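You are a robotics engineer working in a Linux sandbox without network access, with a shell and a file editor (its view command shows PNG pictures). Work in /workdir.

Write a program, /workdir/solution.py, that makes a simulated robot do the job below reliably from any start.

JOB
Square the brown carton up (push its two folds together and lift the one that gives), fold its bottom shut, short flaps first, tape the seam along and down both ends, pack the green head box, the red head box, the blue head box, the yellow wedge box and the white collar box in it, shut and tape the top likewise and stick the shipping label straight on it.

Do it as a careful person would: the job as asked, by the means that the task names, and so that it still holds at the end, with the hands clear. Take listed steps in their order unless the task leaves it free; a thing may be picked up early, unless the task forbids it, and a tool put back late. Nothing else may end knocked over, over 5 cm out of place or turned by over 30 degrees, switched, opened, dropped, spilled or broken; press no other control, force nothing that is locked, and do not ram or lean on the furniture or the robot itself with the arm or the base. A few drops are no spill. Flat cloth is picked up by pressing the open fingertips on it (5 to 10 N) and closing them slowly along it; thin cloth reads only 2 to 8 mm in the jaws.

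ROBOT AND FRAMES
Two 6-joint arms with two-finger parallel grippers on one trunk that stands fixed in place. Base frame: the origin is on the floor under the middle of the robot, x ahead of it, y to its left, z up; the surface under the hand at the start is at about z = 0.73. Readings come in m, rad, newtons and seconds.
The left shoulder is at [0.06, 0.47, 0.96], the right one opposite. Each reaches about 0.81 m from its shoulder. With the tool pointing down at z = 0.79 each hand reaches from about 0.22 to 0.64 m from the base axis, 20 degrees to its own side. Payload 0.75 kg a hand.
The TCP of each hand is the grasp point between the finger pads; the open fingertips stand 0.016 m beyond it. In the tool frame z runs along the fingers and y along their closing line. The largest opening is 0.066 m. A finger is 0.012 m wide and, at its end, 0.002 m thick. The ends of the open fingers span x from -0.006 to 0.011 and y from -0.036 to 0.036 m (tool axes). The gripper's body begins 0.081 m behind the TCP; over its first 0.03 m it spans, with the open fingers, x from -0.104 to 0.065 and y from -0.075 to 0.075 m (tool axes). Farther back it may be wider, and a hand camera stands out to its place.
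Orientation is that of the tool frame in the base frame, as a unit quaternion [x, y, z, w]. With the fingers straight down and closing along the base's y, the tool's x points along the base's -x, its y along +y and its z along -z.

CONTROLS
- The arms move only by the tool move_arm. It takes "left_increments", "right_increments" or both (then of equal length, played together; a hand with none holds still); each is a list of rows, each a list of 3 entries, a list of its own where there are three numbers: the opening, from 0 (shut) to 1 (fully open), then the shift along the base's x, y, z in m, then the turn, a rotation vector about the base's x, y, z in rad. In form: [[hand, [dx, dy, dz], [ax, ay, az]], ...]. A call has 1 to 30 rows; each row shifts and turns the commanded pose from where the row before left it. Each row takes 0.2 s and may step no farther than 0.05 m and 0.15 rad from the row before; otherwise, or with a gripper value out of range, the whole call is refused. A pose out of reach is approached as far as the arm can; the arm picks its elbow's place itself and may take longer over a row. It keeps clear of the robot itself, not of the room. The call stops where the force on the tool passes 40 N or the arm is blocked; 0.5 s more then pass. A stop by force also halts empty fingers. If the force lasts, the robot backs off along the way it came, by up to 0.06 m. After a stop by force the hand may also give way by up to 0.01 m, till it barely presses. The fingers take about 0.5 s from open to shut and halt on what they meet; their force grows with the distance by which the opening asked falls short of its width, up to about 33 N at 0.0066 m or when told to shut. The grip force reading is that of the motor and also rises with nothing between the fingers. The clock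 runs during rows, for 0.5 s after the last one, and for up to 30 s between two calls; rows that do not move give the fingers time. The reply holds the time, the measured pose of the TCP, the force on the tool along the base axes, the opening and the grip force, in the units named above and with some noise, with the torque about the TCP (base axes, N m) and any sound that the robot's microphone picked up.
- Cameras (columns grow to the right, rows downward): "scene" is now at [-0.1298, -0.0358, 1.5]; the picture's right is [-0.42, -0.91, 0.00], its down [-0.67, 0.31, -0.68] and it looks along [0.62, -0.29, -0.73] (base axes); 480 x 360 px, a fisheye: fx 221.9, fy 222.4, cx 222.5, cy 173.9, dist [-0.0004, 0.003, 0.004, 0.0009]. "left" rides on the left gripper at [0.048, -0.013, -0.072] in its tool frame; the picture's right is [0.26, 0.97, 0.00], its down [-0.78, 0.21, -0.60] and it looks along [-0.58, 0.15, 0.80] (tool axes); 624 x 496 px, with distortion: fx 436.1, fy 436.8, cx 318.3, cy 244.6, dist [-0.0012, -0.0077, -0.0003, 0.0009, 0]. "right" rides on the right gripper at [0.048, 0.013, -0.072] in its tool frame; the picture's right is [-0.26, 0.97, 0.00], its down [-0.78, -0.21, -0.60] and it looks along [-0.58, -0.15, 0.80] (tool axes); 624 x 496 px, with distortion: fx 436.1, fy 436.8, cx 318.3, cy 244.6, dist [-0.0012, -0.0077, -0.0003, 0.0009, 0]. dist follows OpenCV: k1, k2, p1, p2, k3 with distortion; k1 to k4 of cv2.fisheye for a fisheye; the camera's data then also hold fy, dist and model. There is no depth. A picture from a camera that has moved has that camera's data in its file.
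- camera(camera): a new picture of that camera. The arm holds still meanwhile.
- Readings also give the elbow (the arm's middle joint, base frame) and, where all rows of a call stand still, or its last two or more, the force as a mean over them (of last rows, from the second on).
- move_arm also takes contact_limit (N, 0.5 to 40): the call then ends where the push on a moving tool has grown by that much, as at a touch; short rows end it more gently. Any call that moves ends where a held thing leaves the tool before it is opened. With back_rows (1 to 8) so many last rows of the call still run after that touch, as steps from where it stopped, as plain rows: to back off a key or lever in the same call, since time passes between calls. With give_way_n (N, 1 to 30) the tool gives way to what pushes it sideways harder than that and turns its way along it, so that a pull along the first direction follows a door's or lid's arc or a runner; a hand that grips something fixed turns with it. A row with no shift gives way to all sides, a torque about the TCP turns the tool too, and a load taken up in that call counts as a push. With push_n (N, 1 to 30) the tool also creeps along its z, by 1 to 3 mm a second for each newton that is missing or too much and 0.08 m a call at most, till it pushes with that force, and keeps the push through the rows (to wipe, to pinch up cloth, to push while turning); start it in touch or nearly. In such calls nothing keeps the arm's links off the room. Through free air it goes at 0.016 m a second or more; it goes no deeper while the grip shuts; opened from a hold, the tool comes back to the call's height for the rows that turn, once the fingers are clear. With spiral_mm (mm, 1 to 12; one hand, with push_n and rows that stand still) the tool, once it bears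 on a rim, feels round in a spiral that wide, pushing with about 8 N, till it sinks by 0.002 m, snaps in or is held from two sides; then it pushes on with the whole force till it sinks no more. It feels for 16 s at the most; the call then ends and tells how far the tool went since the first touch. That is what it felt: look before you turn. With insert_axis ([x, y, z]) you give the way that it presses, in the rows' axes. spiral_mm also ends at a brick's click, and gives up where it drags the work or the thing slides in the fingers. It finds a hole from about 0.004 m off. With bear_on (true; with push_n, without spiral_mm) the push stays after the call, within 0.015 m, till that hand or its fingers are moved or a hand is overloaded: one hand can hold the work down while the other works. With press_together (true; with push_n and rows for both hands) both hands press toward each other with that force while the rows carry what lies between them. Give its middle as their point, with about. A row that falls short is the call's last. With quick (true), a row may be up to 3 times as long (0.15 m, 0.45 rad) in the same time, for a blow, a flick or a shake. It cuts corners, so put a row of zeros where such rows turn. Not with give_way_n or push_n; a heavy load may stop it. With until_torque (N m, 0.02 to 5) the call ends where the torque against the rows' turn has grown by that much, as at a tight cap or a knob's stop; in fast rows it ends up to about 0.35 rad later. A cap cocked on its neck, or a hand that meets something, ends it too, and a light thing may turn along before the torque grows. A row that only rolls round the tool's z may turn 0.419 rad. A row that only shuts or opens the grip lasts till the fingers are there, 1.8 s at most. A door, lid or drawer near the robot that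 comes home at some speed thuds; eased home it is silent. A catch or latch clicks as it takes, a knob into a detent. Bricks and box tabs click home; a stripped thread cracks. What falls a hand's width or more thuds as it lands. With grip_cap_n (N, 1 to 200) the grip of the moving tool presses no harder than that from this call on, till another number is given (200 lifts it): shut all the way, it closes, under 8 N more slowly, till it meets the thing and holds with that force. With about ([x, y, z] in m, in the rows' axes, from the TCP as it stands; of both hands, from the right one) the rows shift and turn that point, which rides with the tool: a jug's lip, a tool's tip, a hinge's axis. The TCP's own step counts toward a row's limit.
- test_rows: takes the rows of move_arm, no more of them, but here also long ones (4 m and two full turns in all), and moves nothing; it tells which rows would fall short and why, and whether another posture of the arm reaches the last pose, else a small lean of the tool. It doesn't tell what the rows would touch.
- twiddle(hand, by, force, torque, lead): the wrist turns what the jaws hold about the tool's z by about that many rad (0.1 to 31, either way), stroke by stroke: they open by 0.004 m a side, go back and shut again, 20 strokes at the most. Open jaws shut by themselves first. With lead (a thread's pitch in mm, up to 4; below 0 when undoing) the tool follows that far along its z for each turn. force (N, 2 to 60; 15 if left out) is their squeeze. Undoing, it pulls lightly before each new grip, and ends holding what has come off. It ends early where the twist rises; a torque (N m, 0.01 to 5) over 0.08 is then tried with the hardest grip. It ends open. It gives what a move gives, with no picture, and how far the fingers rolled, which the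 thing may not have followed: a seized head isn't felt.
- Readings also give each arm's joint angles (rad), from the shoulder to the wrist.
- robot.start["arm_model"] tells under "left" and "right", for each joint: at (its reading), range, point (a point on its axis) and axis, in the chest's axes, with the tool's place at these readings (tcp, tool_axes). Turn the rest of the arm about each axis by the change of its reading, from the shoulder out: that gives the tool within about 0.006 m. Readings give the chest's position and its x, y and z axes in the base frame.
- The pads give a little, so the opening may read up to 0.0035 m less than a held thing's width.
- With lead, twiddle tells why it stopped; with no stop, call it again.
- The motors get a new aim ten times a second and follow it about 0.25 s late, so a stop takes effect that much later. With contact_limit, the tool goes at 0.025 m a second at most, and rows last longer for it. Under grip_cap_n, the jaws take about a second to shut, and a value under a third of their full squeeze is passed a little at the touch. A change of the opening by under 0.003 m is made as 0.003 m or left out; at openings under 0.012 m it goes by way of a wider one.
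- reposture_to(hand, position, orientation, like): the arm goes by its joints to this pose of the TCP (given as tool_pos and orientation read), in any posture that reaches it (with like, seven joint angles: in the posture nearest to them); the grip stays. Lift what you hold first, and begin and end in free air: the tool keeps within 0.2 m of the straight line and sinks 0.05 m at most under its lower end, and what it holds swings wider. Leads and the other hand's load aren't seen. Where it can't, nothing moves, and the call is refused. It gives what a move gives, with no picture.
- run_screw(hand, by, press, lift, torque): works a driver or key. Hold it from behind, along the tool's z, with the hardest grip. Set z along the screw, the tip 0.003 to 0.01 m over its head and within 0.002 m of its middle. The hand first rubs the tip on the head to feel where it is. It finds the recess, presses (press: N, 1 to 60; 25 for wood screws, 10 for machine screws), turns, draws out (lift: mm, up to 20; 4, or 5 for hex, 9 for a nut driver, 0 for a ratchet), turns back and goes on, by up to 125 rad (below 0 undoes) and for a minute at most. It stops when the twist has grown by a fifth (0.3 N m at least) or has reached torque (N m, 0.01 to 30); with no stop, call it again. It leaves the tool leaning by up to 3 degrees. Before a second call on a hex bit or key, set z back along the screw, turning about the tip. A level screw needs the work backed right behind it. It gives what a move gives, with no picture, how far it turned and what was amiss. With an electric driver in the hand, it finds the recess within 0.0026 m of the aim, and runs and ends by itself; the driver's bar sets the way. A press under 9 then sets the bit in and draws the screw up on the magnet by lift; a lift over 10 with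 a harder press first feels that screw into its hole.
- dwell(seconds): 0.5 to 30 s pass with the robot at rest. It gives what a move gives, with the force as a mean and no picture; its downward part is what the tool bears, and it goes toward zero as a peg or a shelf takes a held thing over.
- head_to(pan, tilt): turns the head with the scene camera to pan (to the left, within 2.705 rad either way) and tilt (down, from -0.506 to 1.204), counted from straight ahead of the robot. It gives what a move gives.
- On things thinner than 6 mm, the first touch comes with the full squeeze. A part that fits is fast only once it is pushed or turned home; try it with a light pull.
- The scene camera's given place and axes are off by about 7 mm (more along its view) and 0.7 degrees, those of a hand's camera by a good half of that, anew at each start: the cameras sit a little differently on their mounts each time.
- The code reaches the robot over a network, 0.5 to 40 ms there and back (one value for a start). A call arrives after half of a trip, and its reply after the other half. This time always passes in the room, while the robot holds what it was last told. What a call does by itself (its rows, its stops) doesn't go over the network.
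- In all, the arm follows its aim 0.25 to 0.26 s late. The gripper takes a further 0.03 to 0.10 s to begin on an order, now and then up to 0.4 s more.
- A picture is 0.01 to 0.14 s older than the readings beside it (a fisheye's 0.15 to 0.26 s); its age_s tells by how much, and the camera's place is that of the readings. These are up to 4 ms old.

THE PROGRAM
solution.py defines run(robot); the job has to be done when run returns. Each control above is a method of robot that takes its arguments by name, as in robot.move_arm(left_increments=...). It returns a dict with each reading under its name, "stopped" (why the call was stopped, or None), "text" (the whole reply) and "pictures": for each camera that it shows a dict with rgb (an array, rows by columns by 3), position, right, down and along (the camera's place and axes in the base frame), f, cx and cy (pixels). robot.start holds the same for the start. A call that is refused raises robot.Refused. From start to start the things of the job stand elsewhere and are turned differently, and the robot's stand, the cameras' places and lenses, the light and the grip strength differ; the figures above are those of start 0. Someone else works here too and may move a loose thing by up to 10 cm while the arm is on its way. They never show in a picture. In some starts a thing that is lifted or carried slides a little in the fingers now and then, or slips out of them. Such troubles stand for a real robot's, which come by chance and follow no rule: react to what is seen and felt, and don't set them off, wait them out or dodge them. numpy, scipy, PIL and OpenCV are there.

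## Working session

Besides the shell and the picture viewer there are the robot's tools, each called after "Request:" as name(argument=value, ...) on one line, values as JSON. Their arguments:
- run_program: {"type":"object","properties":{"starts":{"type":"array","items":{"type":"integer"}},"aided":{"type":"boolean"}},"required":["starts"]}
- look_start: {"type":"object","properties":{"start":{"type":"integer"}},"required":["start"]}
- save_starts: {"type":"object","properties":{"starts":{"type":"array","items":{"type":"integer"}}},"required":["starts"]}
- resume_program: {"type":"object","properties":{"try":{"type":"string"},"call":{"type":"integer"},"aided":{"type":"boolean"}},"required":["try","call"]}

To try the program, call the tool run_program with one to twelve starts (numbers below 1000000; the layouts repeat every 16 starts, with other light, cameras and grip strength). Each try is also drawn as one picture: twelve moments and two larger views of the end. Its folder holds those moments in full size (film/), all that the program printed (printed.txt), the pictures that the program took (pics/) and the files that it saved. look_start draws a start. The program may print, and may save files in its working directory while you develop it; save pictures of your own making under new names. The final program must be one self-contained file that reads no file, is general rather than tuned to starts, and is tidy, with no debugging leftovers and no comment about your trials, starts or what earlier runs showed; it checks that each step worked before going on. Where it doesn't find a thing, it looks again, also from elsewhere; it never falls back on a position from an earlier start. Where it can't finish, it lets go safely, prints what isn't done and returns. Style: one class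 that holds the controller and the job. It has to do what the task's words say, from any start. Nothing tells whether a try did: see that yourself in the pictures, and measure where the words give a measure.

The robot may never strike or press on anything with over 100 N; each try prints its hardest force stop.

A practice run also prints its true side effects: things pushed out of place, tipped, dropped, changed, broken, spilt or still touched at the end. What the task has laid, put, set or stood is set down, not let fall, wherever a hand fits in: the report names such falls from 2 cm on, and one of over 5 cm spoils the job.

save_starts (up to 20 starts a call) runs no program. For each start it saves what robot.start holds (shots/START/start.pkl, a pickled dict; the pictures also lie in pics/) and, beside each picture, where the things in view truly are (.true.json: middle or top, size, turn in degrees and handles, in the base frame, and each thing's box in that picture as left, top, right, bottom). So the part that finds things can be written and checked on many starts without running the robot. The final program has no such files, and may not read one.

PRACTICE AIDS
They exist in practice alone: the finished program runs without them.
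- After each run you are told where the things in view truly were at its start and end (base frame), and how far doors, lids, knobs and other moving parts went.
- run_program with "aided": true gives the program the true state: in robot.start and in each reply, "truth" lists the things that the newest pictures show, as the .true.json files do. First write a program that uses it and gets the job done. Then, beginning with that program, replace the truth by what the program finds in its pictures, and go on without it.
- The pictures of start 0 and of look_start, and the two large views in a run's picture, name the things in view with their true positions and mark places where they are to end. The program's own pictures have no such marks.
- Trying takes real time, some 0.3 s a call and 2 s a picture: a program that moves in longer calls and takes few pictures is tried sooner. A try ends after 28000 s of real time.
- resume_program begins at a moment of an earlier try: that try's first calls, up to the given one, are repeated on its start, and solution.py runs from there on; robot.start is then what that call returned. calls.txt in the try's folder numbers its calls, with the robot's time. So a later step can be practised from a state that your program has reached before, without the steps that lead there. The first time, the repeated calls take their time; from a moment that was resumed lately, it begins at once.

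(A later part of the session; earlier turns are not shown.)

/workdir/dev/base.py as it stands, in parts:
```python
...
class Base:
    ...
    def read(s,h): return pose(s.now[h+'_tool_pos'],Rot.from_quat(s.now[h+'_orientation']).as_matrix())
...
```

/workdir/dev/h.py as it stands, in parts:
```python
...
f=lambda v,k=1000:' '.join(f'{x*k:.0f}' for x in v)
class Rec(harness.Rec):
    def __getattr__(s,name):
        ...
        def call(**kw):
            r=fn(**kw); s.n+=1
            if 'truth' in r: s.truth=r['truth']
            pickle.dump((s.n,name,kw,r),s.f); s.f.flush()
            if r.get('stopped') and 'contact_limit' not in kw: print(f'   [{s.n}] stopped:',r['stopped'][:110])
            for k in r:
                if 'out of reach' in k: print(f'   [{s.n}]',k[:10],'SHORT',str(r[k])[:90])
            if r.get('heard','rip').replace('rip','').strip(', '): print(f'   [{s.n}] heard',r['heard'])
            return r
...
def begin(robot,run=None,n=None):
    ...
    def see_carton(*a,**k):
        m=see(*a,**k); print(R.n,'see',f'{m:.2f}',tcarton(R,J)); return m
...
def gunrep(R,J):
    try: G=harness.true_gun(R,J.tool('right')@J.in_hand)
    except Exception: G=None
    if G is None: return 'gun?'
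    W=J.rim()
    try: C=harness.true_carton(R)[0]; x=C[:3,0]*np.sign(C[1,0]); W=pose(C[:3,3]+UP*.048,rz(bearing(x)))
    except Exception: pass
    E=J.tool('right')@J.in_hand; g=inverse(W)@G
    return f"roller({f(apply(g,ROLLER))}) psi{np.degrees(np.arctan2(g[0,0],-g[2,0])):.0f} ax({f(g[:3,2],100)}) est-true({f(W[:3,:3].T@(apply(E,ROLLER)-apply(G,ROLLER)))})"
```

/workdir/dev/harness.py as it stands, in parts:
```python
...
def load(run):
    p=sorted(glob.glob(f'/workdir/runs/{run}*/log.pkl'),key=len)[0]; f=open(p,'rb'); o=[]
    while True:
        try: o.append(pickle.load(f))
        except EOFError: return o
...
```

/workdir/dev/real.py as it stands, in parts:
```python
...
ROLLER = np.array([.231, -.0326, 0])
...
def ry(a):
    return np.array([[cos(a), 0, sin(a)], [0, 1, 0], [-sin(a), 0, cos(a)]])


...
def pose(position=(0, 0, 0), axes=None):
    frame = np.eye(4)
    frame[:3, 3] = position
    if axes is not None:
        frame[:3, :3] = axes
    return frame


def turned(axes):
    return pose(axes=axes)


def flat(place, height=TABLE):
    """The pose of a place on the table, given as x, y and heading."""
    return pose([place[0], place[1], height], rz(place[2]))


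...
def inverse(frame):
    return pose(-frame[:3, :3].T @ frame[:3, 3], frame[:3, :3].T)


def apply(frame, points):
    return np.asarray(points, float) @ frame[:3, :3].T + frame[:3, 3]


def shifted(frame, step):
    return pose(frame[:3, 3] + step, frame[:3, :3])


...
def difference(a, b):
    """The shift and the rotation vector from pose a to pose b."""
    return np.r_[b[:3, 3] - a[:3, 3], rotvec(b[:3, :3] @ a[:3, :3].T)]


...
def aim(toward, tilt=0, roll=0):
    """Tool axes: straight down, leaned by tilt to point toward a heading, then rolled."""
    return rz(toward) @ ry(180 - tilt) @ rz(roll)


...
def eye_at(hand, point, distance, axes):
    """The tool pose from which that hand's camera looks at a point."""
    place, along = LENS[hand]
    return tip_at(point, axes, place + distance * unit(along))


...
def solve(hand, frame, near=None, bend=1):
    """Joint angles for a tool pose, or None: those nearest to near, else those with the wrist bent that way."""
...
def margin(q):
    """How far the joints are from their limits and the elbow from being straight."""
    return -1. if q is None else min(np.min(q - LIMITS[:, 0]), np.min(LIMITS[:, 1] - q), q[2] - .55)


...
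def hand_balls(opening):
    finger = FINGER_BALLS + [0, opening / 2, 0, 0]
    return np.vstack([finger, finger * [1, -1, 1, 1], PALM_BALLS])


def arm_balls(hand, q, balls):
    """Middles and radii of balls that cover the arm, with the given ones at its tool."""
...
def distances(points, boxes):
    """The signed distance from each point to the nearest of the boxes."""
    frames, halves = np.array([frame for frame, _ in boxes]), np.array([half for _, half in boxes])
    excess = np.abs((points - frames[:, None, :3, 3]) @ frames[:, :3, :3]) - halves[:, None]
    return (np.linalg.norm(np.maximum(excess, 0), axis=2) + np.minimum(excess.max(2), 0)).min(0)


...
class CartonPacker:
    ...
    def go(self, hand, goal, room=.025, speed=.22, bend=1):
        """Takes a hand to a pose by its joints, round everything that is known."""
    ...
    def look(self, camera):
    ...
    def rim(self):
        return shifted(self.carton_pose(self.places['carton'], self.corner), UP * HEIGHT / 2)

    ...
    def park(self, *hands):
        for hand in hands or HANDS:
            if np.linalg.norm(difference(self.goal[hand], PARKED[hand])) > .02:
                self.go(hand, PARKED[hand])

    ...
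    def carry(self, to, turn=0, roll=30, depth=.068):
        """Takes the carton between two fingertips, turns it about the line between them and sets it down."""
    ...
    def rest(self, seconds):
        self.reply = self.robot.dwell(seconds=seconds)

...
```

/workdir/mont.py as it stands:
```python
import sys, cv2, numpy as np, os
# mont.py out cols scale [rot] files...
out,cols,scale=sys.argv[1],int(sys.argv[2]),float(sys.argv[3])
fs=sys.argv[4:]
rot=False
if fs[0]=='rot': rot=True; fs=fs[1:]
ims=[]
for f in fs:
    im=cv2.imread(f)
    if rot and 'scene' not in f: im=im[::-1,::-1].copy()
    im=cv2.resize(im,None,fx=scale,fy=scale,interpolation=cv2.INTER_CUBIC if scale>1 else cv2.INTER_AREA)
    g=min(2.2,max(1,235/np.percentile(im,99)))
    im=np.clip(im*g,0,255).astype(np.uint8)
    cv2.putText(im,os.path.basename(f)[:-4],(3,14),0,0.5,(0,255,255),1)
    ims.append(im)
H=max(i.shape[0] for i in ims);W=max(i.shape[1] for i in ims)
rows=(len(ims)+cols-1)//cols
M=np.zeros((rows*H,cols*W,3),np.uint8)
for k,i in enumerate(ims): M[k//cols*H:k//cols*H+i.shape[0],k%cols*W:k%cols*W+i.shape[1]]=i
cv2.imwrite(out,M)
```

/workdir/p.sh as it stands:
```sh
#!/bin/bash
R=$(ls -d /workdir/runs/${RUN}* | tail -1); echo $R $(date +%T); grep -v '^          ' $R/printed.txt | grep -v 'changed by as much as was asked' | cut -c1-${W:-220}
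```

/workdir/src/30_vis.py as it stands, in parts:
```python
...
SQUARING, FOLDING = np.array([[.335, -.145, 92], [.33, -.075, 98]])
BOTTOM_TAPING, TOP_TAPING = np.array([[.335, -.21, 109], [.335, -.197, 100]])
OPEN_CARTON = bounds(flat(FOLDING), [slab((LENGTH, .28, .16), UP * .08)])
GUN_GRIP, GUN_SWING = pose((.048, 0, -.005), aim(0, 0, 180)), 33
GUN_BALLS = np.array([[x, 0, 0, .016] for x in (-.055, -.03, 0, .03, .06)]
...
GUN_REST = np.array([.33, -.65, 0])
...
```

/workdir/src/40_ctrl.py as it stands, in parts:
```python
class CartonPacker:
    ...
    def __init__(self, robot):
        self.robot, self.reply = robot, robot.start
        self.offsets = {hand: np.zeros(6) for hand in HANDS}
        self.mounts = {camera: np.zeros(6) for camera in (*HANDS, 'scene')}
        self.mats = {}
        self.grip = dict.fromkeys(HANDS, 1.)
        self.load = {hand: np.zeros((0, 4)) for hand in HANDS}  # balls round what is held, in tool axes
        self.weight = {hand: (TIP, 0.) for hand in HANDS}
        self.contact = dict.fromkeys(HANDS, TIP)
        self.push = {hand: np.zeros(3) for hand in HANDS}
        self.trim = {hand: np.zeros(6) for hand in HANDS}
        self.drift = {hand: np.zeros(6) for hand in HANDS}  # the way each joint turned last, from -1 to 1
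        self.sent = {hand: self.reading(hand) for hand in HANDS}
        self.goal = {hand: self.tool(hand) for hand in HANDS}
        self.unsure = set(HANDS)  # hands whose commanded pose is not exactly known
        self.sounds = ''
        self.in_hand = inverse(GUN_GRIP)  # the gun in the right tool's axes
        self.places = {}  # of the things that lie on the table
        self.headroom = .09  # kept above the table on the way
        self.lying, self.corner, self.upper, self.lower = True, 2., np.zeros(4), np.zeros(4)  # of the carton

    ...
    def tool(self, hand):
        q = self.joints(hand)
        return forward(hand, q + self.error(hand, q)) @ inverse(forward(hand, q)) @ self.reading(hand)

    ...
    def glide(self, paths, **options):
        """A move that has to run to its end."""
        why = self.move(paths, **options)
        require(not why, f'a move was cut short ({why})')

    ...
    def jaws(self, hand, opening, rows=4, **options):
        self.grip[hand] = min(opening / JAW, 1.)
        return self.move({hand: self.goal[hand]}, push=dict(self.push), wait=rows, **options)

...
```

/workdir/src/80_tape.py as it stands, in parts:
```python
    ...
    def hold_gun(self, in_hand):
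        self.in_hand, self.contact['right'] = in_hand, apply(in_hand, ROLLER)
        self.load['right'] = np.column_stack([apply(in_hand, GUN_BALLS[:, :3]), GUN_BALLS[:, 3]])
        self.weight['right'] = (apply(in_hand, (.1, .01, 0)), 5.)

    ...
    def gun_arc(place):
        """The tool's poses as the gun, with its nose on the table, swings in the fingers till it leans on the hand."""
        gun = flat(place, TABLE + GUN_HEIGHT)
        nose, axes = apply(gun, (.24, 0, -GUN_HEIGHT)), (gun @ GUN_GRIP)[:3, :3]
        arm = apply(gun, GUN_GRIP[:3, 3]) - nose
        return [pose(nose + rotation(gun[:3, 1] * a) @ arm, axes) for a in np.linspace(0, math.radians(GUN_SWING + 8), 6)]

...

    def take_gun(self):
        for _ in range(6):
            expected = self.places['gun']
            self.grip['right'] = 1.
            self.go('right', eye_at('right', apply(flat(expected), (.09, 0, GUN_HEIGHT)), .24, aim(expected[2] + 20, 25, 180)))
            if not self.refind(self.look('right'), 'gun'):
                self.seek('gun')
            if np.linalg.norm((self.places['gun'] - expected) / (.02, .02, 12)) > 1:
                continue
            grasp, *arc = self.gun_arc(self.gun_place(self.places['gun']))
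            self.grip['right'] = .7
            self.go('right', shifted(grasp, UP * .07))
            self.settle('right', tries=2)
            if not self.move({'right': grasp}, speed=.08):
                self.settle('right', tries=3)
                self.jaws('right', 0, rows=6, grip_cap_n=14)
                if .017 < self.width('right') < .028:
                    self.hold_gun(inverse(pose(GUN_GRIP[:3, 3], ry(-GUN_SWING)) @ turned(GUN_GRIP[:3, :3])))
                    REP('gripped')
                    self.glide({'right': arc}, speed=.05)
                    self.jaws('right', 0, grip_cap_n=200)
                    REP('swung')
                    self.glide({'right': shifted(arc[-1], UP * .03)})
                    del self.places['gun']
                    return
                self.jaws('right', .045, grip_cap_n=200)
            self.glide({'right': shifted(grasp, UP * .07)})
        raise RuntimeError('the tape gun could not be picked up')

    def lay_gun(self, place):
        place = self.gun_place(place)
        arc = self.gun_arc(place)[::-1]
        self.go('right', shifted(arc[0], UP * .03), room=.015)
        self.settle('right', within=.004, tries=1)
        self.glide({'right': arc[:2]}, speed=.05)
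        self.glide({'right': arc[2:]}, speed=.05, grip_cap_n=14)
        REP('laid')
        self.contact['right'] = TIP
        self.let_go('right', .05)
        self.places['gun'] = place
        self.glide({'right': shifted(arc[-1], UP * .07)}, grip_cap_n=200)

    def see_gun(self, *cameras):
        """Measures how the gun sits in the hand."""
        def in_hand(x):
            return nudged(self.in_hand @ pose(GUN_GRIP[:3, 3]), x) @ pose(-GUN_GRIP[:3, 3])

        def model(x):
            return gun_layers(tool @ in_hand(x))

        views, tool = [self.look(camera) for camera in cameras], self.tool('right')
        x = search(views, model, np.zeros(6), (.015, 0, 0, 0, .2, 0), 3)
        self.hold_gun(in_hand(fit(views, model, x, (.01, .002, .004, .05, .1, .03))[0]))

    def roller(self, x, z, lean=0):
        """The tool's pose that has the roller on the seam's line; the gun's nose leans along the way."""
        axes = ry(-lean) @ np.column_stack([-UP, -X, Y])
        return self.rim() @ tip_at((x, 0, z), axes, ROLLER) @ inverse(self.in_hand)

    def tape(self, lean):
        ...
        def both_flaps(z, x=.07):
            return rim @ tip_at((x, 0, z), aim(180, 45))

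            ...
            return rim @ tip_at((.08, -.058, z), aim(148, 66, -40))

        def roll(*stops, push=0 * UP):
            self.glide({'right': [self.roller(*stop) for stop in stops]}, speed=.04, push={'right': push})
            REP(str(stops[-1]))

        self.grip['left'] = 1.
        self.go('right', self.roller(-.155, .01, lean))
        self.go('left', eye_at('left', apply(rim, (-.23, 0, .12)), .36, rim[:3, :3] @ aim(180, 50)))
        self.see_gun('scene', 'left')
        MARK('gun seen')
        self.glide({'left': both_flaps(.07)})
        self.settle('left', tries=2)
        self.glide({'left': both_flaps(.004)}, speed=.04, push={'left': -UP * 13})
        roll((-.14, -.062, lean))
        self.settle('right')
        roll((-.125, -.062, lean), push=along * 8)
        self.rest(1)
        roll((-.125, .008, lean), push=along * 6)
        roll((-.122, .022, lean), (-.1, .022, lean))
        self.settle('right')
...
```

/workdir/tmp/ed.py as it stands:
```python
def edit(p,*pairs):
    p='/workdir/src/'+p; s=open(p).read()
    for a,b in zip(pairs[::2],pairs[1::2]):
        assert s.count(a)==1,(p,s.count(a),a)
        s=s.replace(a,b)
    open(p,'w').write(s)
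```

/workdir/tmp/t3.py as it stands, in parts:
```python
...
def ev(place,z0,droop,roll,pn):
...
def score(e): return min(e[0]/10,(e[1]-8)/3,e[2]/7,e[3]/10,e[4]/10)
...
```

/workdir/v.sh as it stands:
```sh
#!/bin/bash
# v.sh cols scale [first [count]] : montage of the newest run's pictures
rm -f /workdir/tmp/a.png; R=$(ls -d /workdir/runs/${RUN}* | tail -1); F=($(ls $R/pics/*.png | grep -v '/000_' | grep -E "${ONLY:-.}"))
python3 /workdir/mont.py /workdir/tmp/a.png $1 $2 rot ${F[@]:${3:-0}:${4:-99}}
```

```bash
cd /workdir/tmp; cat > t5.py <<'P'
from t3 import *
import t3
def stops(pn): return [(-.15,-.0,pn),(-.14,-.062,pn),(-.125,-.062,pn),(-.125,-.04,pn),(-.125,-.02,pn),(-.125,.008,pn),(-.122,.022,pn),(-.1,.015,pn*.9),(-.075,.015,pn*.6),(-.05,.015,pn*.3),(-.025,.015,0),(0,.015,0),(.105,.015,-20),(.135,.0,-32),(.125,-.02,-47),(.125,-.07,-47)]
t3.stops=stops
if __name__=='__main__':
 from multiprocessing import Pool
 def job(a):
    z0,pn=a
    res=sorted(((min(score(ev((x,y,h),z0,d,0,pn)) for d in (36,40)),x,y,h) for x in (.29,.305,.32,.335) for y in (-.24,-.22,-.2,-.18,-.16) for h in range(91,113,3)),reverse=True)
    out=[]
    for X0 in (.29,.305,.32,.335):
        best=next(r for r in res if r[1]==X0)
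        out.append(f"{z0} {pn} {np.round(best,3)} {np.round(ev(best[1:],z0,38,0,pn))}")
    return '\n'.join(out)
 for r in Pool(8).map(job,[(z0,pn) for z0 in (.828,.902) for pn in (-10,-5,0,5)]): print(r)
 L=pickle.load(open('/workdir/tmp/layouts.pkl','rb'))
 for k in range(16):
    g=L[k][0]['gun']; G=flat(g,TABLE+GUN_HEIGHT); o=[]
    for t in (30,22,15):
        T=G@pose((.052,0,-.005),aim(0,t,0)); q=solve('right',T); q2=solve('right',shifted(T,UP*.06)); p,rad=arm_balls('right',q,hand_balls(.045))
        o.append(f"[{f(q[1:5],57.3)}|{f(q2[1:5],57.3)}] {min(margin(q),margin(q2)):.2f} {(distances(p,FURNITURE)-rad).min()*1000:.0f}")
    print(k,np.round(g,2),*o)
P
nproc; time python3 t5.py
```

```text
2
0.828 -10 [  3.279   0.29   -0.2   103.   ] [39. 33. 24. 78. 39. 38.]
0.828 -10 [  3.569   0.305  -0.2   106.   ] [51. 25. 26. 81. 40. 38.]
0.828 -10 [  3.632   0.32   -0.18  109.   ] [44. 22. 31. 99. 40. 38.]
0.828 -10 [  3.632   0.335  -0.2   106.   ] [50. 21. 30. 61. 40. 38.]
0.828 -5 [  3.063   0.29   -0.2   106.   ] [51. 18. 23. 91. 32. 38.]
0.828 -5 [  3.25    0.305  -0.2   103.   ] [39. 21. 24. 68. 40. 38.]
0.828 -5 [  3.261   0.32   -0.2   103.   ] [38. 19. 26. 58. 40. 38.]
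0.828 -5 [  2.822   0.335  -0.2   103.   ] [37. 17. 28. 48. 40. 38.]
0.828 0 [ 2.268  0.29  -0.22  97.   ] [37. 20. 17. 35. 40. 38.]
0.828 0 [ 2.504  0.305 -0.22  97.   ] [35. 17. 19. 25. 40. 38.]
0.828 0 [  1.88   0.32  -0.2  100.  ] [26. 14. 24. 44. 40. 38.]
0.828 0 [  1.237   0.335  -0.2   100.   ] [24. 12. 26. 34. 40. 38.]
0.828 5 [ 1.873  0.29  -0.22  94.   ] [26. 14. 14. 20. 40. 38.]
0.828 5 [ 1.052  0.305 -0.22  94.   ] [24. 11. 16. 11. 40. 38.]
0.828 5 [ 0.122  0.32  -0.2   97.   ] [14.  9. 21. 29. 40. 38.]
0.828 5 [-0.477  0.335 -0.2   97.   ] [12.  8. 20. 19. 40. 38.]
0.902 -10 [  3.79   0.29  -0.22 103.  ] [44. 38. 32. 63. 43. 38.]
0.902 -10 [  3.737   0.305  -0.22  103.   ] [43. 35. 30. 53. 49. 38.]
0.902 -10 [  3.625   0.32   -0.22  103.   ] [42. 32. 27. 43. 56. 38.]
0.902 -10 [  3.291   0.335  -0.22  103.   ] [41. 29. 25. 33. 63. 38.]
0.902 -5 [  2.766   0.29   -0.2   106.   ] [36. 29. 21. 91. 35. 38.]
0.902 -5 [  2.587   0.305  -0.22  100.   ] [32. 32. 26. 40. 55. 38.]
0.902 -5 [  2.456   0.32   -0.22  100.   ] [30. 29. 24. 30. 61. 38.]
0.902 -5 [  1.944   0.335  -0.22  100.   ] [29. 26. 21. 19. 68. 38.]
0.902 0 [  1.867   0.29   -0.2   103.   ] [24. 26. 16. 78. 40. 38.]
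0.902 0 [  1.542   0.305  -0.2   103.   ] [24. 23. 12. 68. 47. 38.]
0.902 0 [ 1.302  0.32  -0.22  97.   ] [19. 26. 19. 15. 68. 38.]
0.902 0 [  0.84    0.335  -0.18  106.   ] [15. 18.  7. 76. 54. 38.]
0.902 5 [  0.754   0.29   -0.2   100.   ] [13. 24.  8. 64. 46. 38.]
0.902 5 [  0.588   0.305  -0.2   100.   ] [12. 21.  5. 54. 53. 38.]
0.902 5 [  0.23   0.32  -0.2  100.  ] [11. 19.  3. 44. 60. 38.]
0.902 5 [ -0.088   0.335  -0.2   100.   ] [10. 17.  0. 34. 67. 38.]
0 [ 0.32 -0.58 10.  ] [22 143 114 21|8 143 75 19] 0.41 98 [20 139 80 13|8 139 40 20] 0.68 108 [20 135 35 14|9 134 20 25] 0.75 115
1 [ 0.3  -0.53  2.  ] [19 151 153 22|3 152 106 10] 0.06 84 [18 147 131 8|3 147 34 12] 0.48 91 [17 143 36 7|4 142 12 20] 0.62 99
2 [ 0.34 -0.66 22.  ] [27 128 70 28|16 128 54 33] 0.74 127 [26 125 50 25|16 125 37 33] 0.77 137 [26 123 30 26|16 122 22 35] 0.77 144
3 [ 0.35 -0.63 -8.  ] [25 135 121 14|12 135 69 13] 0.55 120 [24 130 58 10|13 130 27 18] 0.80 139 [25 126 19 16|15 125 12 27] 0.79 146
4 [ 0.36 -0.71 22.  ] [32 117 59 33|22 118 48 38] 0.67 156 [31 115 41 31|22 115 33 38] 0.69 165 [31 113 25 32|22 112 20 40] 0.69 173
5 [ 0.4  -0.65 17.  ] [31 120 69 24|21 120 52 29] 0.69 165 [30 116 42 24|21 116 32 32] 0.69 149 [31 112 23 28|22 112 18 37] 0.68 133
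6 [ 0.34 -0.69  5.  ] [28 127 79 22|17 127 57 26] 0.74 137 [27 123 49 20|17 123 34 28] 0.75 147 [27 120 26 24|18 119 19 33] 0.74 153
7 [ 0.31 -0.59 -4.  ] [21 145 138 19|6 145 87 12] 0.23 92 [20 141 97 8|7 140 34 15] 0.65 101 [20 136 29 11|8 136 14 23] 0.73 108
8 [ 0.34 -0.66 20.  ] [27 130 74 27|15 130 56 32] 0.76 123 [25 127 52 24|15 127 37 31] 0.78 132 [25 124 30 24|15 124 22 34] 0.78 138
9 [ 0.27 -0.58 10.  ] [19 151 119 25|3 152 79 22] 0.20 51 [17 148 97 15|2 148 48 20] 0.52 58 [17 145 53 12|3 144 24 23] 0.58 65
10 [  0.33  -0.56 -12.  ] [22 144 166 16|7 144 106 4] 0.04 109 [21 139 117 3|8 139 13 12] 0.68 122 [21 134 9 10|9 133 4 22] 0.76 129
11 [ 0.32 -0.63 10.  ] [24 137 94 22|11 137 65 25] 0.62 104 [23 134 64 17|11 133 39 25] 0.77 110 [23 130 33 19|12 129 21 29] 0.83 117
12 [ 0.32 -0.58 10.  ] [22 143 114 21|8 143 75 19] 0.41 98 [20 139 80 13|8 139 40 20] 0.68 108 [20 135 35 14|9 134 20 25] 0.75 115
13 [ 0.32 -0.53 10.  ] [21 147 135 20|5 147 88 14] 0.22 98 [19 143 101 10|5 142 38 15] 0.61 108 [19 139 35 10|7 138 16 22] 0.69 115
14 [ 0.36 -0.73 29.  ] [34 113 52 38|25 113 44 44] 0.64 159 [32 112 38 35|24 111 32 43] 0.66 166 [32 110 25 35|24 109 21 44] 0.66 172
15 [ 0.32 -0.54  9.  ] [21 146 135 19|6 146 87 14] 0.24 101 [19 142 98 9|6 141 37 16] 0.63 112 [19 138 33 11|7 137 15 23] 0.70 119
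real	0m10.219s
user	0m18.945s
sys	0m0.211s
```

```bash
cd /workdir/tmp; python3 - <<'P'
from ed import edit
edit('30_vis.py',"GUN_GRIP, GUN_SWING = pose((.048, 0, -.005), aim(0, 0, 180)), 33","GUN_GRIP, GUN_SWING = pose((.052, 0, -.003), aim(0, 10)), 28",
"[[.335, -.21, 109], [.335, -.197, 100]]","[[.305, -.22, 100], [.315, -.2, 102]]")
edit('80_tape.py',"ry(-GUN_SWING)) @ turned","ry(-GUN_SWING)) @ turned","GUN_SWING + 8","GUN_SWING + 4","aim(expected[2] + 20, 25, 180)","aim(expected[2])",
"def take_gun(self):","def take_gun(self, cap=200):","rows=6, grip_cap_n=14)","rows=6, grip_cap_n=cap)",
"        self.glide({'right': arc[2:]}, speed=.05, grip_cap_n=14)\n","        self.glide({'right': arc[2:]}, speed=.05)\n")
P
cd ..; python3 - <<'P'
s=open('dev/h.py').read()
s=s.replace('''est-true({f(W[:3,:3].T@(apply(E,ROLLER)-apply(G,ROLLER)))})"''','''est-true({f(W[:3,:3].T@(apply(E,ROLLER)-apply(G,ROLLER)))}) held({f((inverse(G)@J.tool('right'))[:3,3])} a{f(difference(turned(aim(0)),inverse(G)@J.tool('right'))[3:],57.3)})"''')
open('dev/h.py','w').write(s)
P
grep -n "def true_gun" -A16 dev/harness.py
cat > dev/x.py <<'P'
from h import *
def run(robot):
    R,J,mark,rep=begin(robot,'066_start1',224)
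    J.carry(BOTTOM_TAPING); mark('carried')
    for cap in (200,20):
        J.take_gun(cap); rep('up',['right']); J.rest(2); rep('rested',['right'])
        J.go('right',J.roller(-.155,.01,-5)); rep('there',['right']); J.see_gun('scene'); J.look('right')
        if cap==200: J.lay_gun(GUN_REST)
    mark('gun')
P
./mk.sh; python3 dev/dr.py
```

```text
86:def true_gun(R,guess):
87-    """gun pose (origin at the handle point) from the truth, near the guess"""
88-    import base; from scipy.optimize import least_squares
89-    t=R.T().get('red tape gun')
90-    if not t: return None
91-    Hd,C=np.array(t['handles'][0]),np.array(t['centre']); d=np.array([.0919,.0167,0]); half=np.array(t['size'])/2
92-    def res(x):
93-        M=base.expm(x[3:])@guess[:3,:3]; p=x[:3]; e=np.abs(M[2])@half; c=p+M@d
94-        return np.r_[(p-Hd)/.0005,(c-C)/.0005,(np.degrees(np.arccos(M[2,2]))-t['tilt'])/.5,(2*e-np.diff(t['foot_top_z']))/.002,x[3:]/.3]
95-    x=least_squares(res,np.r_[Hd,0,0,0]).x; return base.pose(x[:3],base.expm(x[3:])@guess[:3,:3])
dry ok 69.6
```

Request:
resume_program(try="066_start1", call=224, aided=true)

```text
start 1: the program ran to its end; ended at 449 s after 42 calls; force stops 0; side effects: order gun is still touched; picture: runs/068_start1/film.png
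truly, at the start (base frame, m): brown carton middle [0.399, -0.112, 0.732], turned -81.0 degrees; green head box middle [0.565, 0.11, 0.745], turned -137.0 degrees; brown carton inside top [0.357, -0.118, 0.808], turned -81.0 degrees; red head box middle [0.257, 0.096, 0.746], turned 177.0 degrees; blue head box middle [0.283, 0.256, 0.747], turned -116.0 degrees; yellow wedge box middle [0.432, 0.091, 0.745], turned -81.0 degrees; white collar box middle [0.49, 0.265, 0.744], turned -105.0 degrees; shipping label middle [0.575, -0.041, 0.805], turned -110.0 degrees; brown carton back wall middle [0.423, -0.26, 0.741], turned to 178.0 degrees (shut 90.0, open 0.0); brown carton back bottom flap middle [0.338, -0.273, 0.741], turned to 0.0 degrees (shut 90.0, open 0.0); brown carton front bottom flap middle [0.314, -0.125, 0.732], turned to 0.0 degrees (shut 90.0, open 0.0); brown carton left wall middle [0.393, -0.077, 0.738], turned to 2.0 degrees (shut 90.0, open 0.0); brown carton left bottom flap middle [0.312, -0.09, 0.738], turned to 0.0 degrees (shut 90.0, open 0.0); brown carton back top flap middle [0.508, -0.246, 0.741], turned to 0.0 degrees (shut 90.0, open 0.0); brown carton front top flap middle [0.484, -0.098, 0.732], turned to 0.0 degrees (shut 90.0, open 0.0); brown carton left top flap middle [0.475, -0.064, 0.738], turned to 0.0 degrees (shut 90.0, open 0.0)
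truly, at the end (base frame, m): brown carton middle [0.233, -0.229, 0.854], turned -80.0 degrees; green head box middle [0.551, 0.11, 0.745], turned 150.0 degrees; red head box middle [0.349, 0.185, 0.746], turned -150.0 degrees; blue head box middle [0.283, 0.256, 0.747], turned -116.0 degrees; yellow wedge box middle [0.448, 0.16, 0.745], turned -120.0 degrees; white collar box middle [0.49, 0.265, 0.744], turned -105.0 degrees; shipping label middle [0.575, -0.041, 0.805], turned -110.0 degrees; red tape gun middle [0.342, -0.409, 1.053], turned -86.0 degrees; brown carton left wall middle [0.291, -0.109, 0.854], turned to 87.4 degrees (shut 90.0, open 0.0); brown carton left bottom flap middle [0.295, -0.146, 0.895], turned to 95.4 degrees (shut 90.0, open 0.0); brown carton left top flap middle [0.291, -0.109, 0.772], turned to 0.0 degrees (shut 90.0, open 0.0); brown carton front bottom flap middle [0.263, -0.224, 0.925], turned to 53.1 degrees (shut 90.0, open 0.0); brown carton back bottom flap middle [0.355, -0.214, 0.925], turned to 53.3 degrees (shut 90.0, open 0.0); brown carton back wall middle [0.386, -0.209, 0.854], turned to 92.6 degrees (shut 90.0, open 0.0); brown carton right bottom flap middle [0.323, -0.292, 0.893], turned to 97.1 degrees (shut 90.0, open 0.0); brown carton front top flap middle [0.234, -0.229, 0.768], turned to 0.8 degrees (shut 90.0, open 0.0)
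truly, parts that move: brown carton back wall turns from 90 (shut) to 0 (open) degrees: 178 at the start, 89.7 to 178 on the way, 92.6 at the end; brown carton back bottom flap turns from 90 (shut) to 0 (open) degrees: 0 at the start, 0 to 53.4 on the way, 53.3 at the end; brown carton front bottom flap turns from 90 (shut) to 0 (open) degrees: 0 at the start, 0 to 53.2 on the way, 53.1 at the end; brown carton left wall turns from 90 (shut) to 0 (open) degrees: 2 at the start, 2 to 90.3 on the way, 87.4 at the end; brown carton left bottom flap turns from 90 (shut) to 0 (open) degrees: 0 at the start, 0 to 95.4 on the way, 95.4 at the end; brown carton back top flap turns from 90 (shut) to 0 (open) degrees: 0 at the start, 0 to 0 on the way, 0 at the end; brown carton front top flap turns from 90 (shut) to 0 (open) degrees: 0 at the start, 0 to 1.3 on the way, 0.8 at the end; brown carton left top flap turns from 90 (shut) to 0 (open) degrees: 0 at the start, 0 to 0 on the way, 0 at the end
2 9 -78) held(49 -1 -3 a-1 -12 -0)
255 refind gun right True 336 -652 0 err -2,1,0
259 gripped L(279 -68 895) e(1 0 5) F(0 -0 -1) w0 R(387 -651 738) e(-1 1 -1) F(2 0 3) w22 | roller(-501 -178 -143) psi-90 ax(-0 -0 100) est-true(5 22 -86) held(49 -1 -4 a1 -10 0)
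261 swung L(279 -67 895) e(1 0 5) F(0 -0 -0) w0 R(430 -651 833) e(0 0 -1) F(-1 -0 -7) w22 | roller(-503 -209 -131) psi-16 ax(-8 -45 89) est-true(-1 12 -3) held(44 -1 -6 a-0 -36 -0)
262 up R(430 -650 862) e(0 1 -2) F(-1 -1 -6) w22 | roller(-505 -209 -101) psi-18 ax(-8 -44 89) est-true(2 11 -3) held(43 -0 -6 a0 -37 0)
263 rested R(431 -651 863) e(1 1 -1) F(0 -0 -7) w22 | roller(-505 -210 -101) psi-17 ax(-7 -45 89) est-true(1 11 -3) held(43 -0 -6 a0 -37 -0)
264 there R(358 -385 1088) e(2 1 3) F(0 0 -5) w22 | roller(-156 5 8) psi-5 ax(-5 100 2) est-true(2 -7 5) held(47 -0 -5 a3 -37 -1)
265 see gun roller(-156 4 8) psi-5 ax(-5 100 2) est-true(-1 24 -4) held(47 -1 -5 a3 -37 -1) in hand -11 -0 2 0 -18 -1
== gun @266 t=448.6 real=127
                                                                                                                                                                                                                                                                                                                                                                                                                                                                                                                                                                                                                                                                                                                                                                                                                                                                                                                                                                                                                                                                                                                                                                                                                                                                                                                                                                                                                                                                                                                                                            .
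```

```bash
cd /workdir; ./p.sh; ./v.sh 3 0.9
```

```text
/workdir/runs/068_start1 15:29:17
229 squeezed L(313 39 838) e(-1 -3 4) F(-4 16 4) w0 R(313 -187 834) e(-0 -0 -0) F(-1 -13 -0) w0 | true(314 -74 854 h92 c87 t0) b[53 97 53 95] err(-1 1 -0 h-2) est c88 [53 92 53 92]
230 down L(294 -106 837) e(9 1 6) F(-3 18 4) w0 R(323 -331 833) e(-2 2 3) F(-0 -10 6) w0 | true(311 -218 854 h99 c87 t0) b[53 97 53 95] err(3 146 -0 h-9) est c88 [53 92 53 92]
233 see 0.93 true(309 -219 854 h100 c87 t0) b[53 97 53 95] err(-1 0 -0 h0) est c94 [53 92 53 92]
== carried @233 t=383.8 real=23
235 refind gun right True 302 -529 1 err -0,0,-1
239 gripped L(277 -69 892) e(-1 -1 2) F(1 -2 -3) w0 R(354 -528 738) e(1 -1 -1) F(0 0 2) w22 | roller(-336 -174 -143) psi90 ax(0 -0 100) est-true(0 20 -85) held(51 -0 -4 a-0 -10 1)
241 swung L(278 -68 893) e(-1 -0 3) F(0 -2 -2) w0 R(395 -517 833) e(0 0 -1) F(-0 -0 -6) w22 | roller(-326 -205 -131) psi9 ax(3 -45 89) est-true(-3 10 -3) held(44 -1 -6 a0 -37 -1)
242 up R(395 -516 863) e(1 1 -2) F(-1 -0 -6) w22 | roller(-327 -206 -101) psi9 ax(3 -45 89) est-true(-1 10 -3) held(45 0 -6 a0 -37 -0)
243 rested R(396 -516 863) e(1 1 -1) F(2 0 -8) w22 | roller(-328 -206 -101) psi8 ax(3 -45 89) est-true(-1 10 -2) held(44 0 -6 a0 -37 -0)
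245 there R(360 -387 1089) e(3 -2 4) F(-1 -2 -8) w22 | roller(-158 -1 9) psi-5 ax(-3 100 -0) est-true(1 -4 5) held(47 -0 -4 a2 -38 -1)
246 see gun roller(-158 -1 9) psi-5 ax(-3 100 -0) est-true(-3 1 -6) held(47 -0 -4 a2 -38 -1) in hand -11 -1 -2 0 -27 -1
251 laid L(278 -67 894) e(0 0 4) F(1 -1 -1) w0 R(389 -652 742) e(7 -2 3) F(2 -0 -0) w22 | roller(-501 -180 -143) psi-83 ax(-1 -2 100) est-true(2 9 -78) held(49 -1 -3 a-1 -12 -0)
255 refind gun right True 336 -652 0 err -2,1,0
259 gripped L(279 -68 895) e(1 0 5) F(0 -0 -1) w0 R(387 -651 738) e(-1 1 -1) F(2 0 3) w22 | roller(-501 -178 -143) psi-90 ax(-0 -0 100) est-true(5 22 -86) held(49 -1 -4 a1 -10 0)
261 swung L(279 -67 895) e(1 0 5) F(0 -0 -0) w0 R(430 -651 833) e(0 0 -1) F(-1 -0 -7) w22 | roller(-503 -209 -131) psi-16 ax(-8 -45 89) est-true(-1 12 -3) held(44 -1 -6 a-0 -36 -0)
262 up R(430 -650 862) e(0 1 -2) F(-1 -1 -6) w22 | roller(-505 -209 -101) psi-18 ax(-8 -44 89) est-true(2 11 -3) held(43 -0 -6 a0 -37 0)
263 rested R(431 -651 863) e(1 1 -1) F(0 -0 -7) w22 | roller(-505 -210 -101) psi-17 ax(-7 -45 89) est-true(1 11 -3) held(43 -0 -6 a0 -37 -0)
264 there R(358 -385 1088) e(2 1 3) F(0 0 -5) w22 | roller(-156 5 8) psi-5 ax(-5 100 2) est-true(2 -7 5) held(47 -0 -5 a3 -37 -1)
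265 see gun roller(-156 4 8) psi-5 ax(-5 100 2) est-true(-1 24 -4) held(47 -1 -5 a3 -37 -1) in hand -11 -0 2 0 -18 -1
== gun @266 t=448.6 real=127
```

View /workdir/tmp/a.png

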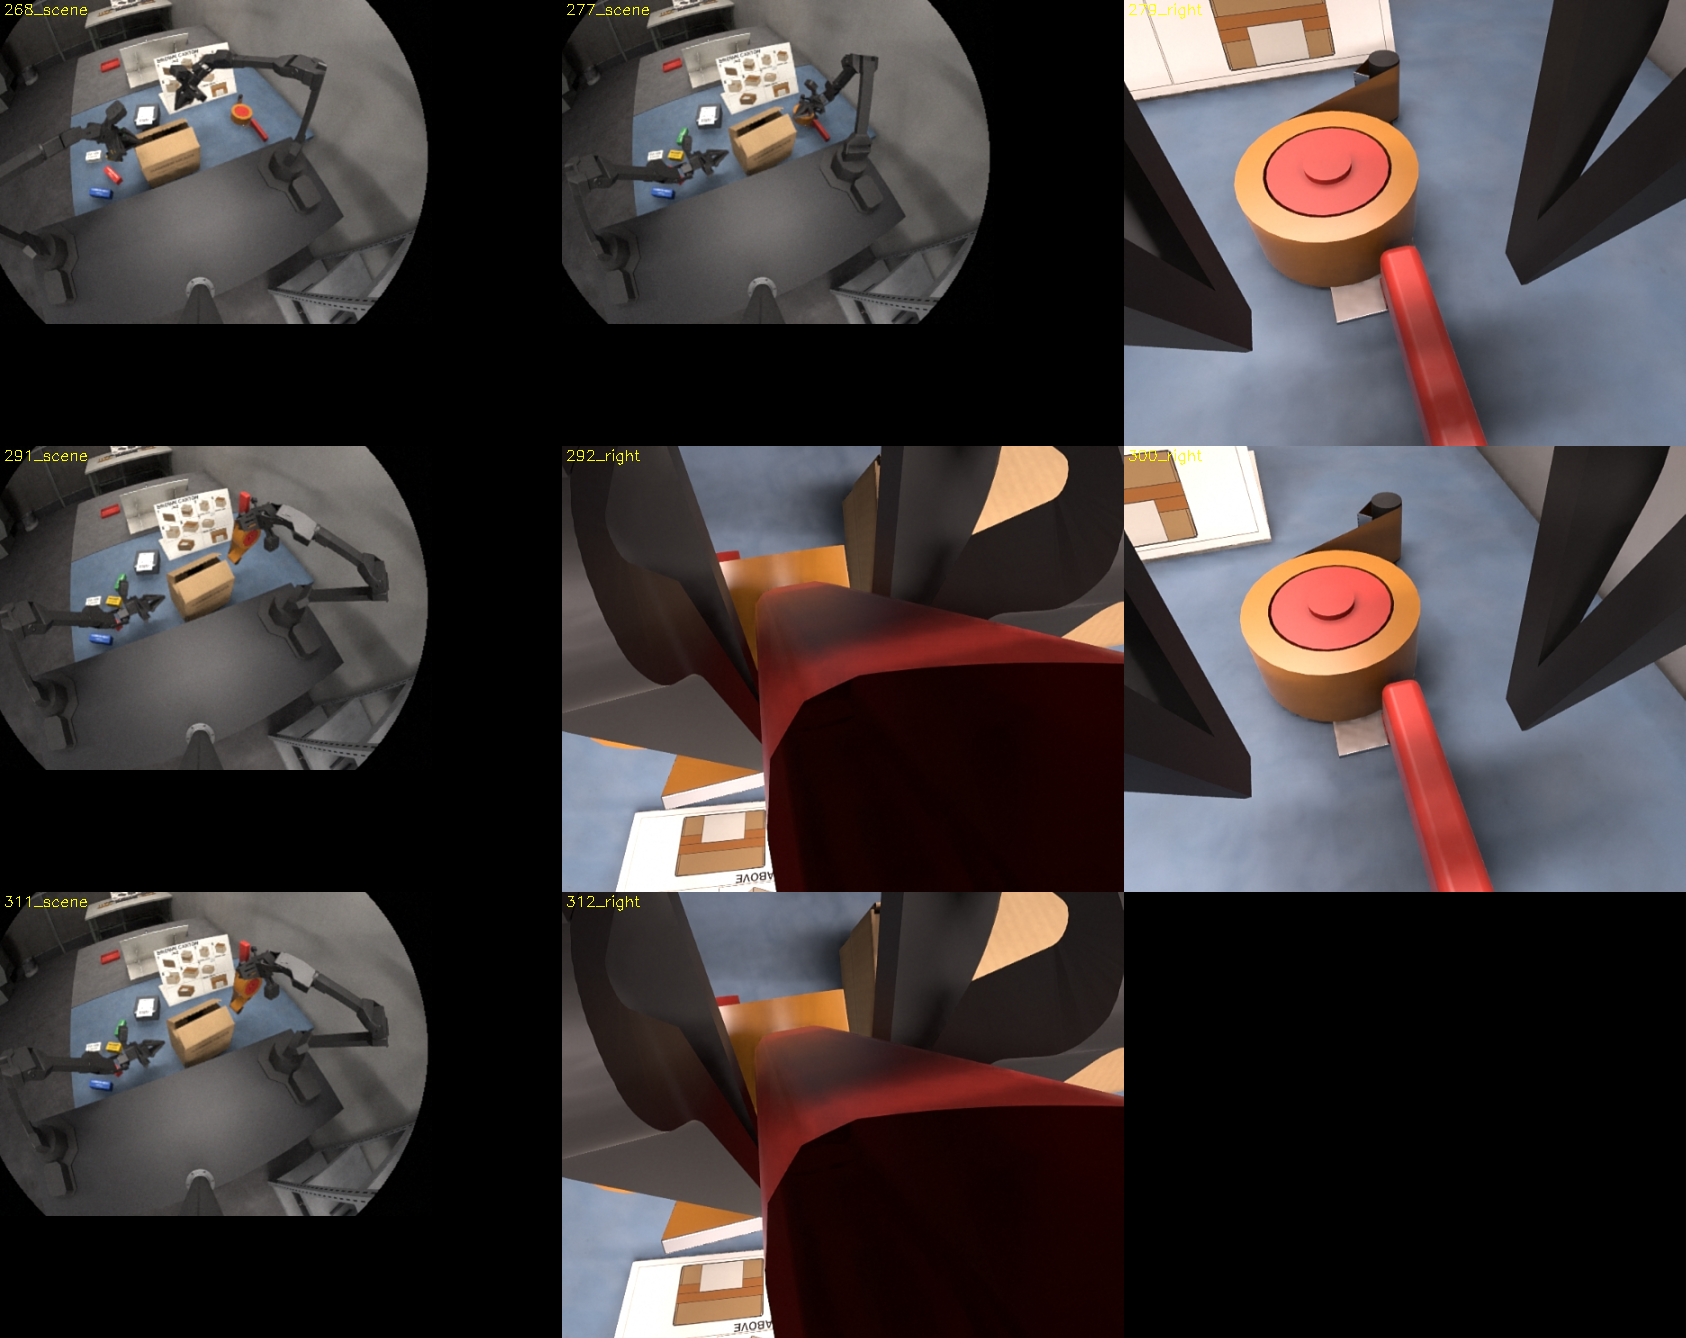

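```bash
cd /workdir/tmp; python3 - <<'P'
from ed import edit
edit('30_vis.py',"GUN_GRIP, GUN_SWING = pose((.052, 0, -.003), aim(0, 10)), 28","GUN_GRIP, GUN_SWING = pose((.054, 0, -.003), aim(0, 10)), 28\nGUN_HELD = inverse(pose((.049, 0, -.005), aim(0, 37.5)))  # swung in the fingers till it rests on the hand's camera")
edit('80_tape.py',"def take_gun(self, cap=200):","def take_gun(self):","rows=6, grip_cap_n=cap)",")","self.jaws('right', 0, )","self.jaws('right', 0)",
"self.hold_gun(inverse(pose(GUN_GRIP[:3, 3], ry(-GUN_SWING)) @ turned(GUN_GRIP[:3, :3])))","self.hold_gun(GUN_HELD)",
"""                    self.jaws('right', 0, grip_cap_n=200)
""","","self.jaws('right', .045, grip_cap_n=200)","self.jaws('right', .045)","UP * .07)}, grip_cap_n=200)","UP * .07)})",
"""        self.glide({'right': arc[:2]}, speed=.05)
        self.glide({'right': arc[2:]}, speed=.05)
""","""        self.glide({'right': arc}, speed=.06)
""",
"(.015, 0, 0, 0, .2, 0), 3)","(.015, 0, 0, 0, 0, 0), 3)","(.01, .002, .004, .05, .1, .03)","(.01, .001, .001, .01, .005, .01)",
"""        self.go('left', eye_at('left', apply(rim, (-.23, 0, .12)), .36, rim[:3, :3] @ aim(180, 50)))
        self.see_gun('scene', 'left')
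        MARK('gun seen')
        self.glide({'left': both_flaps(.07)})
""","""        self.see_gun('scene')
        self.go('left', both_flaps(.09))
        MARK('gun seen')
        self.glide({'left': both_flaps(.07)})
""")
edit('40_ctrl.py',"self.in_hand = inverse(GUN_GRIP)","self.in_hand = GUN_HELD")
P
cd ..; cat > dev/x.py <<'P'
from h import *
def run(robot):
    R,J,mark,rep=begin(robot,'068_start1',233)
    J.take_gun(); mark('gun')
    J.tape(-4); mark('taped')
    J.lay_gun(GUN_REST); J.park(); J.see_carton()
    W=J.rim()
    J.go('left',eye_at('left',apply(W,(.11,0,-.02)),.2,W[:3,:3]@aim(180,25))); J.look('left')
    J.go('right',eye_at('right',apply(W,(-.11,0,-.02)),.2,W[:3,:3]@aim(0,25))); J.look('right'); mark('end')
P
sed -i "s/if r.get('heard','rip').replace('rip','').strip(', '): print/if r.get('heard'): print/" dev/h.py
./mk.sh; python3 dev/dr.py
```

```text
dry ok 94.3
```

Request:
resume_program(try="068_start1", call=233, aided=true)

```text
start 1: the program ran to its end; ended at 489 s after 48 calls; force stops 0; side effects: none; picture: runs/069_start1/film.png
truly, at the start (base frame, m): brown carton middle [0.399, -0.112, 0.732], turned -81.0 degrees; green head box middle [0.565, 0.11, 0.745], turned -137.0 degrees; brown carton inside top [0.357, -0.118, 0.808], turned -81.0 degrees; red head box middle [0.257, 0.096, 0.746], turned 177.0 degrees; blue head box middle [0.283, 0.256, 0.747], turned -116.0 degrees; yellow wedge box middle [0.432, 0.091, 0.745], turned -81.0 degrees; white collar box middle [0.49, 0.265, 0.744], turned -105.0 degrees; shipping label middle [0.575, -0.041, 0.805], turned -110.0 degrees; brown carton back wall middle [0.423, -0.26, 0.741], turned to 178.0 degrees (shut 90.0, open 0.0); brown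 carton back bottom flap middle [0.338, -0.273, 0.741], turned to 0.0 degrees (shut 90.0, open 0.0); brown carton front bottom flap middle [0.314, -0.125, 0.732], turned to 0.0 degrees (shut 90.0, open 0.0); brown carton left wall middle [0.393, -0.077, 0.738], turned to 2.0 degrees (shut 90.0, open 0.0); brown carton left bottom flap middle [0.312, -0.09, 0.738], turned to 0.0 degrees (shut 90.0, open 0.0); brown carton back top flap middle [0.508, -0.246, 0.741], turned to 0.0 degrees (shut 90.0, open 0.0); brown carton front top flap middle [0.484, -0.098, 0.732], turned to 0.0 degrees (shut 90.0, open 0.0); brown carton left top flap middle [0.475, -0.064, 0.738], turned to 0.0 degrees (shut 90.0, open 0.0)
truly, at the end (base frame, m): brown carton middle [0.234, -0.231, 0.854], turned -80.0 degrees; brown carton inside top [0.309, -0.217, 0.896], turned -80.0 degrees; red head box middle [0.349, 0.185, 0.746], turned -150.0 degrees; blue head box middle [0.283, 0.256, 0.747], turned -116.0 degrees; yellow wedge box middle [0.448, 0.16, 0.745], turned -120.0 degrees; white collar box middle [0.49, 0.265, 0.744], turned -105.0 degrees; shipping label middle [0.575, -0.041, 0.805], turned -110.0 degrees; brown carton left wall middle [0.29, -0.111, 0.854], turned to 87.5 degrees (shut 90.0, open 0.0); brown carton right wall middle [0.33, -0.331, 0.854], turned to 87.5 degrees (shut 90.0, open 0.0); brown carton left bottom flap middle [0.295, -0.148, 0.895], turned to 95.3 degrees (shut 90.0, open 0.0); brown carton right bottom flap middle [0.325, -0.293, 0.894], turned to 97.1 degrees (shut 90.0, open 0.0); brown carton right top flap middle [0.33, -0.331, 0.772], turned to -0.0 degrees (shut 90.0, open 0.0); brown carton left top flap middle [0.29, -0.111, 0.772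], turned to 0.0 degrees (shut 90.0, open 0.0); brown carton front bottom flap middle [0.271, -0.224, 0.902], turned to 90.4 degrees (shut 90.0, open 0.0); brown carton back bottom flap middle [0.348, -0.217, 0.902], turned to 90.5 degrees (shut 90.0, open 0.0); brown carton back wall middle [0.386, -0.21, 0.854], turned to 92.5 degrees (shut 90.0, open 0.0)
truly, parts that move: brown carton back wall turns from 90 (shut) to 0 (open) degrees: 178 at the start, 89.7 to 178 on the way, 92.5 at the end; brown carton back bottom flap turns from 90 (shut) to 0 (open) degrees: 0 at the start, 0 to 90.5 on the way, 90.5 at the end; brown carton front bottom flap turns from 90 (shut) to 0 (open) degrees: 0 at the start, 0 to 90.5 on the way, 90.4 at the end; brown carton left wall turns from 90 (shut) to 0 (open) degrees: 2 at the start, 2 to 90.3 on the way, 87.5 at the end; brown carton left bottom flap turns from 90 (shut) to 0 (open) degrees: 0 at the start, 0 to 95.4 on the way, 95.3 at the end; brown carton back top flap turns from 90 (shut) to 0 (open) degrees: 0 at the start, 0 to 1 on the way, 1 at the end; brown carton front top flap turns from 90 (shut) to 0 (open) degrees: 0 at the start, 0 to 1.3 on the way, 0.3 at the end; brown carton left top flap turns from 90 (shut) to 0 (open) degrees: 0 at the start, 0 to 0 on the way, 0 at the end
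roller(144 7 -73) psi-32 ax(4 100 0) est-true(-16 -9 9) held(47 -3 -7 a0 -35 7)
265 (0.125, -0.07, -28) L(353 -129 912) e(1 1 6) F(1 -1 19) w8 R(296 -32 1015) e(-3 6 13) F(-1 16 5) w24 | roller(159 5 -64) psi-19 ax(5 100 -0) est-true(-25 -10 6) held(48 -3 -7 a-0 -34 9)
266 (0.125, -0.07, -18) L(353 -130 912) e(0 1 6) F(0 1 19) w8 R(305 -63 1029) e(1 6 20) F(0 14 10) w25 | roller(172 3 -50) psi-6 ax(10 99 3) est-true(-37 -15 -0) held(49 -1 -6 a-2 -31 13)
267 (0.15, 0.04, -15) L(353 -129 912) e(0 1 6) F(-1 1 21) w8 R(300 -52 1115) e(-1 1 -4) F(0 0 -7) w23 | roller(162 -2 35) psi-12 ax(6 100 -2) est-true(-10 2 1) held(48 -2 -6 a-2 -38 4)
== taped @268 t=456.0 real=133
   [269] heard snap
272 laid L(353 -130 966) e(0 0 4) F(1 -1 -2) w10 R(389 -651 742) e(6 -1 3) F(1 -0 -1) w22 | roller(-500 -176 -145) psi-82 ax(-2 -2 100) est-true(1 18 -75) held(48 -1 -2 a-1 -12 -0)
277 see 0.93 true(310 -221 854 h100 c88 t0) b[? 97 ? ?] err(-1 0 -0 h0) est c95 [53 92 53 92]
== end @281 t=489.0 real=181
                                                                                                                                                                                                                                                                                                                                                                                                                                                                                                                                                                                                                                                                                                                                                                                                                                                                                                                                                                                                                                                                                                                                                                                                                                                                                                                                                                                                                                                          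                                                                                                  .
```

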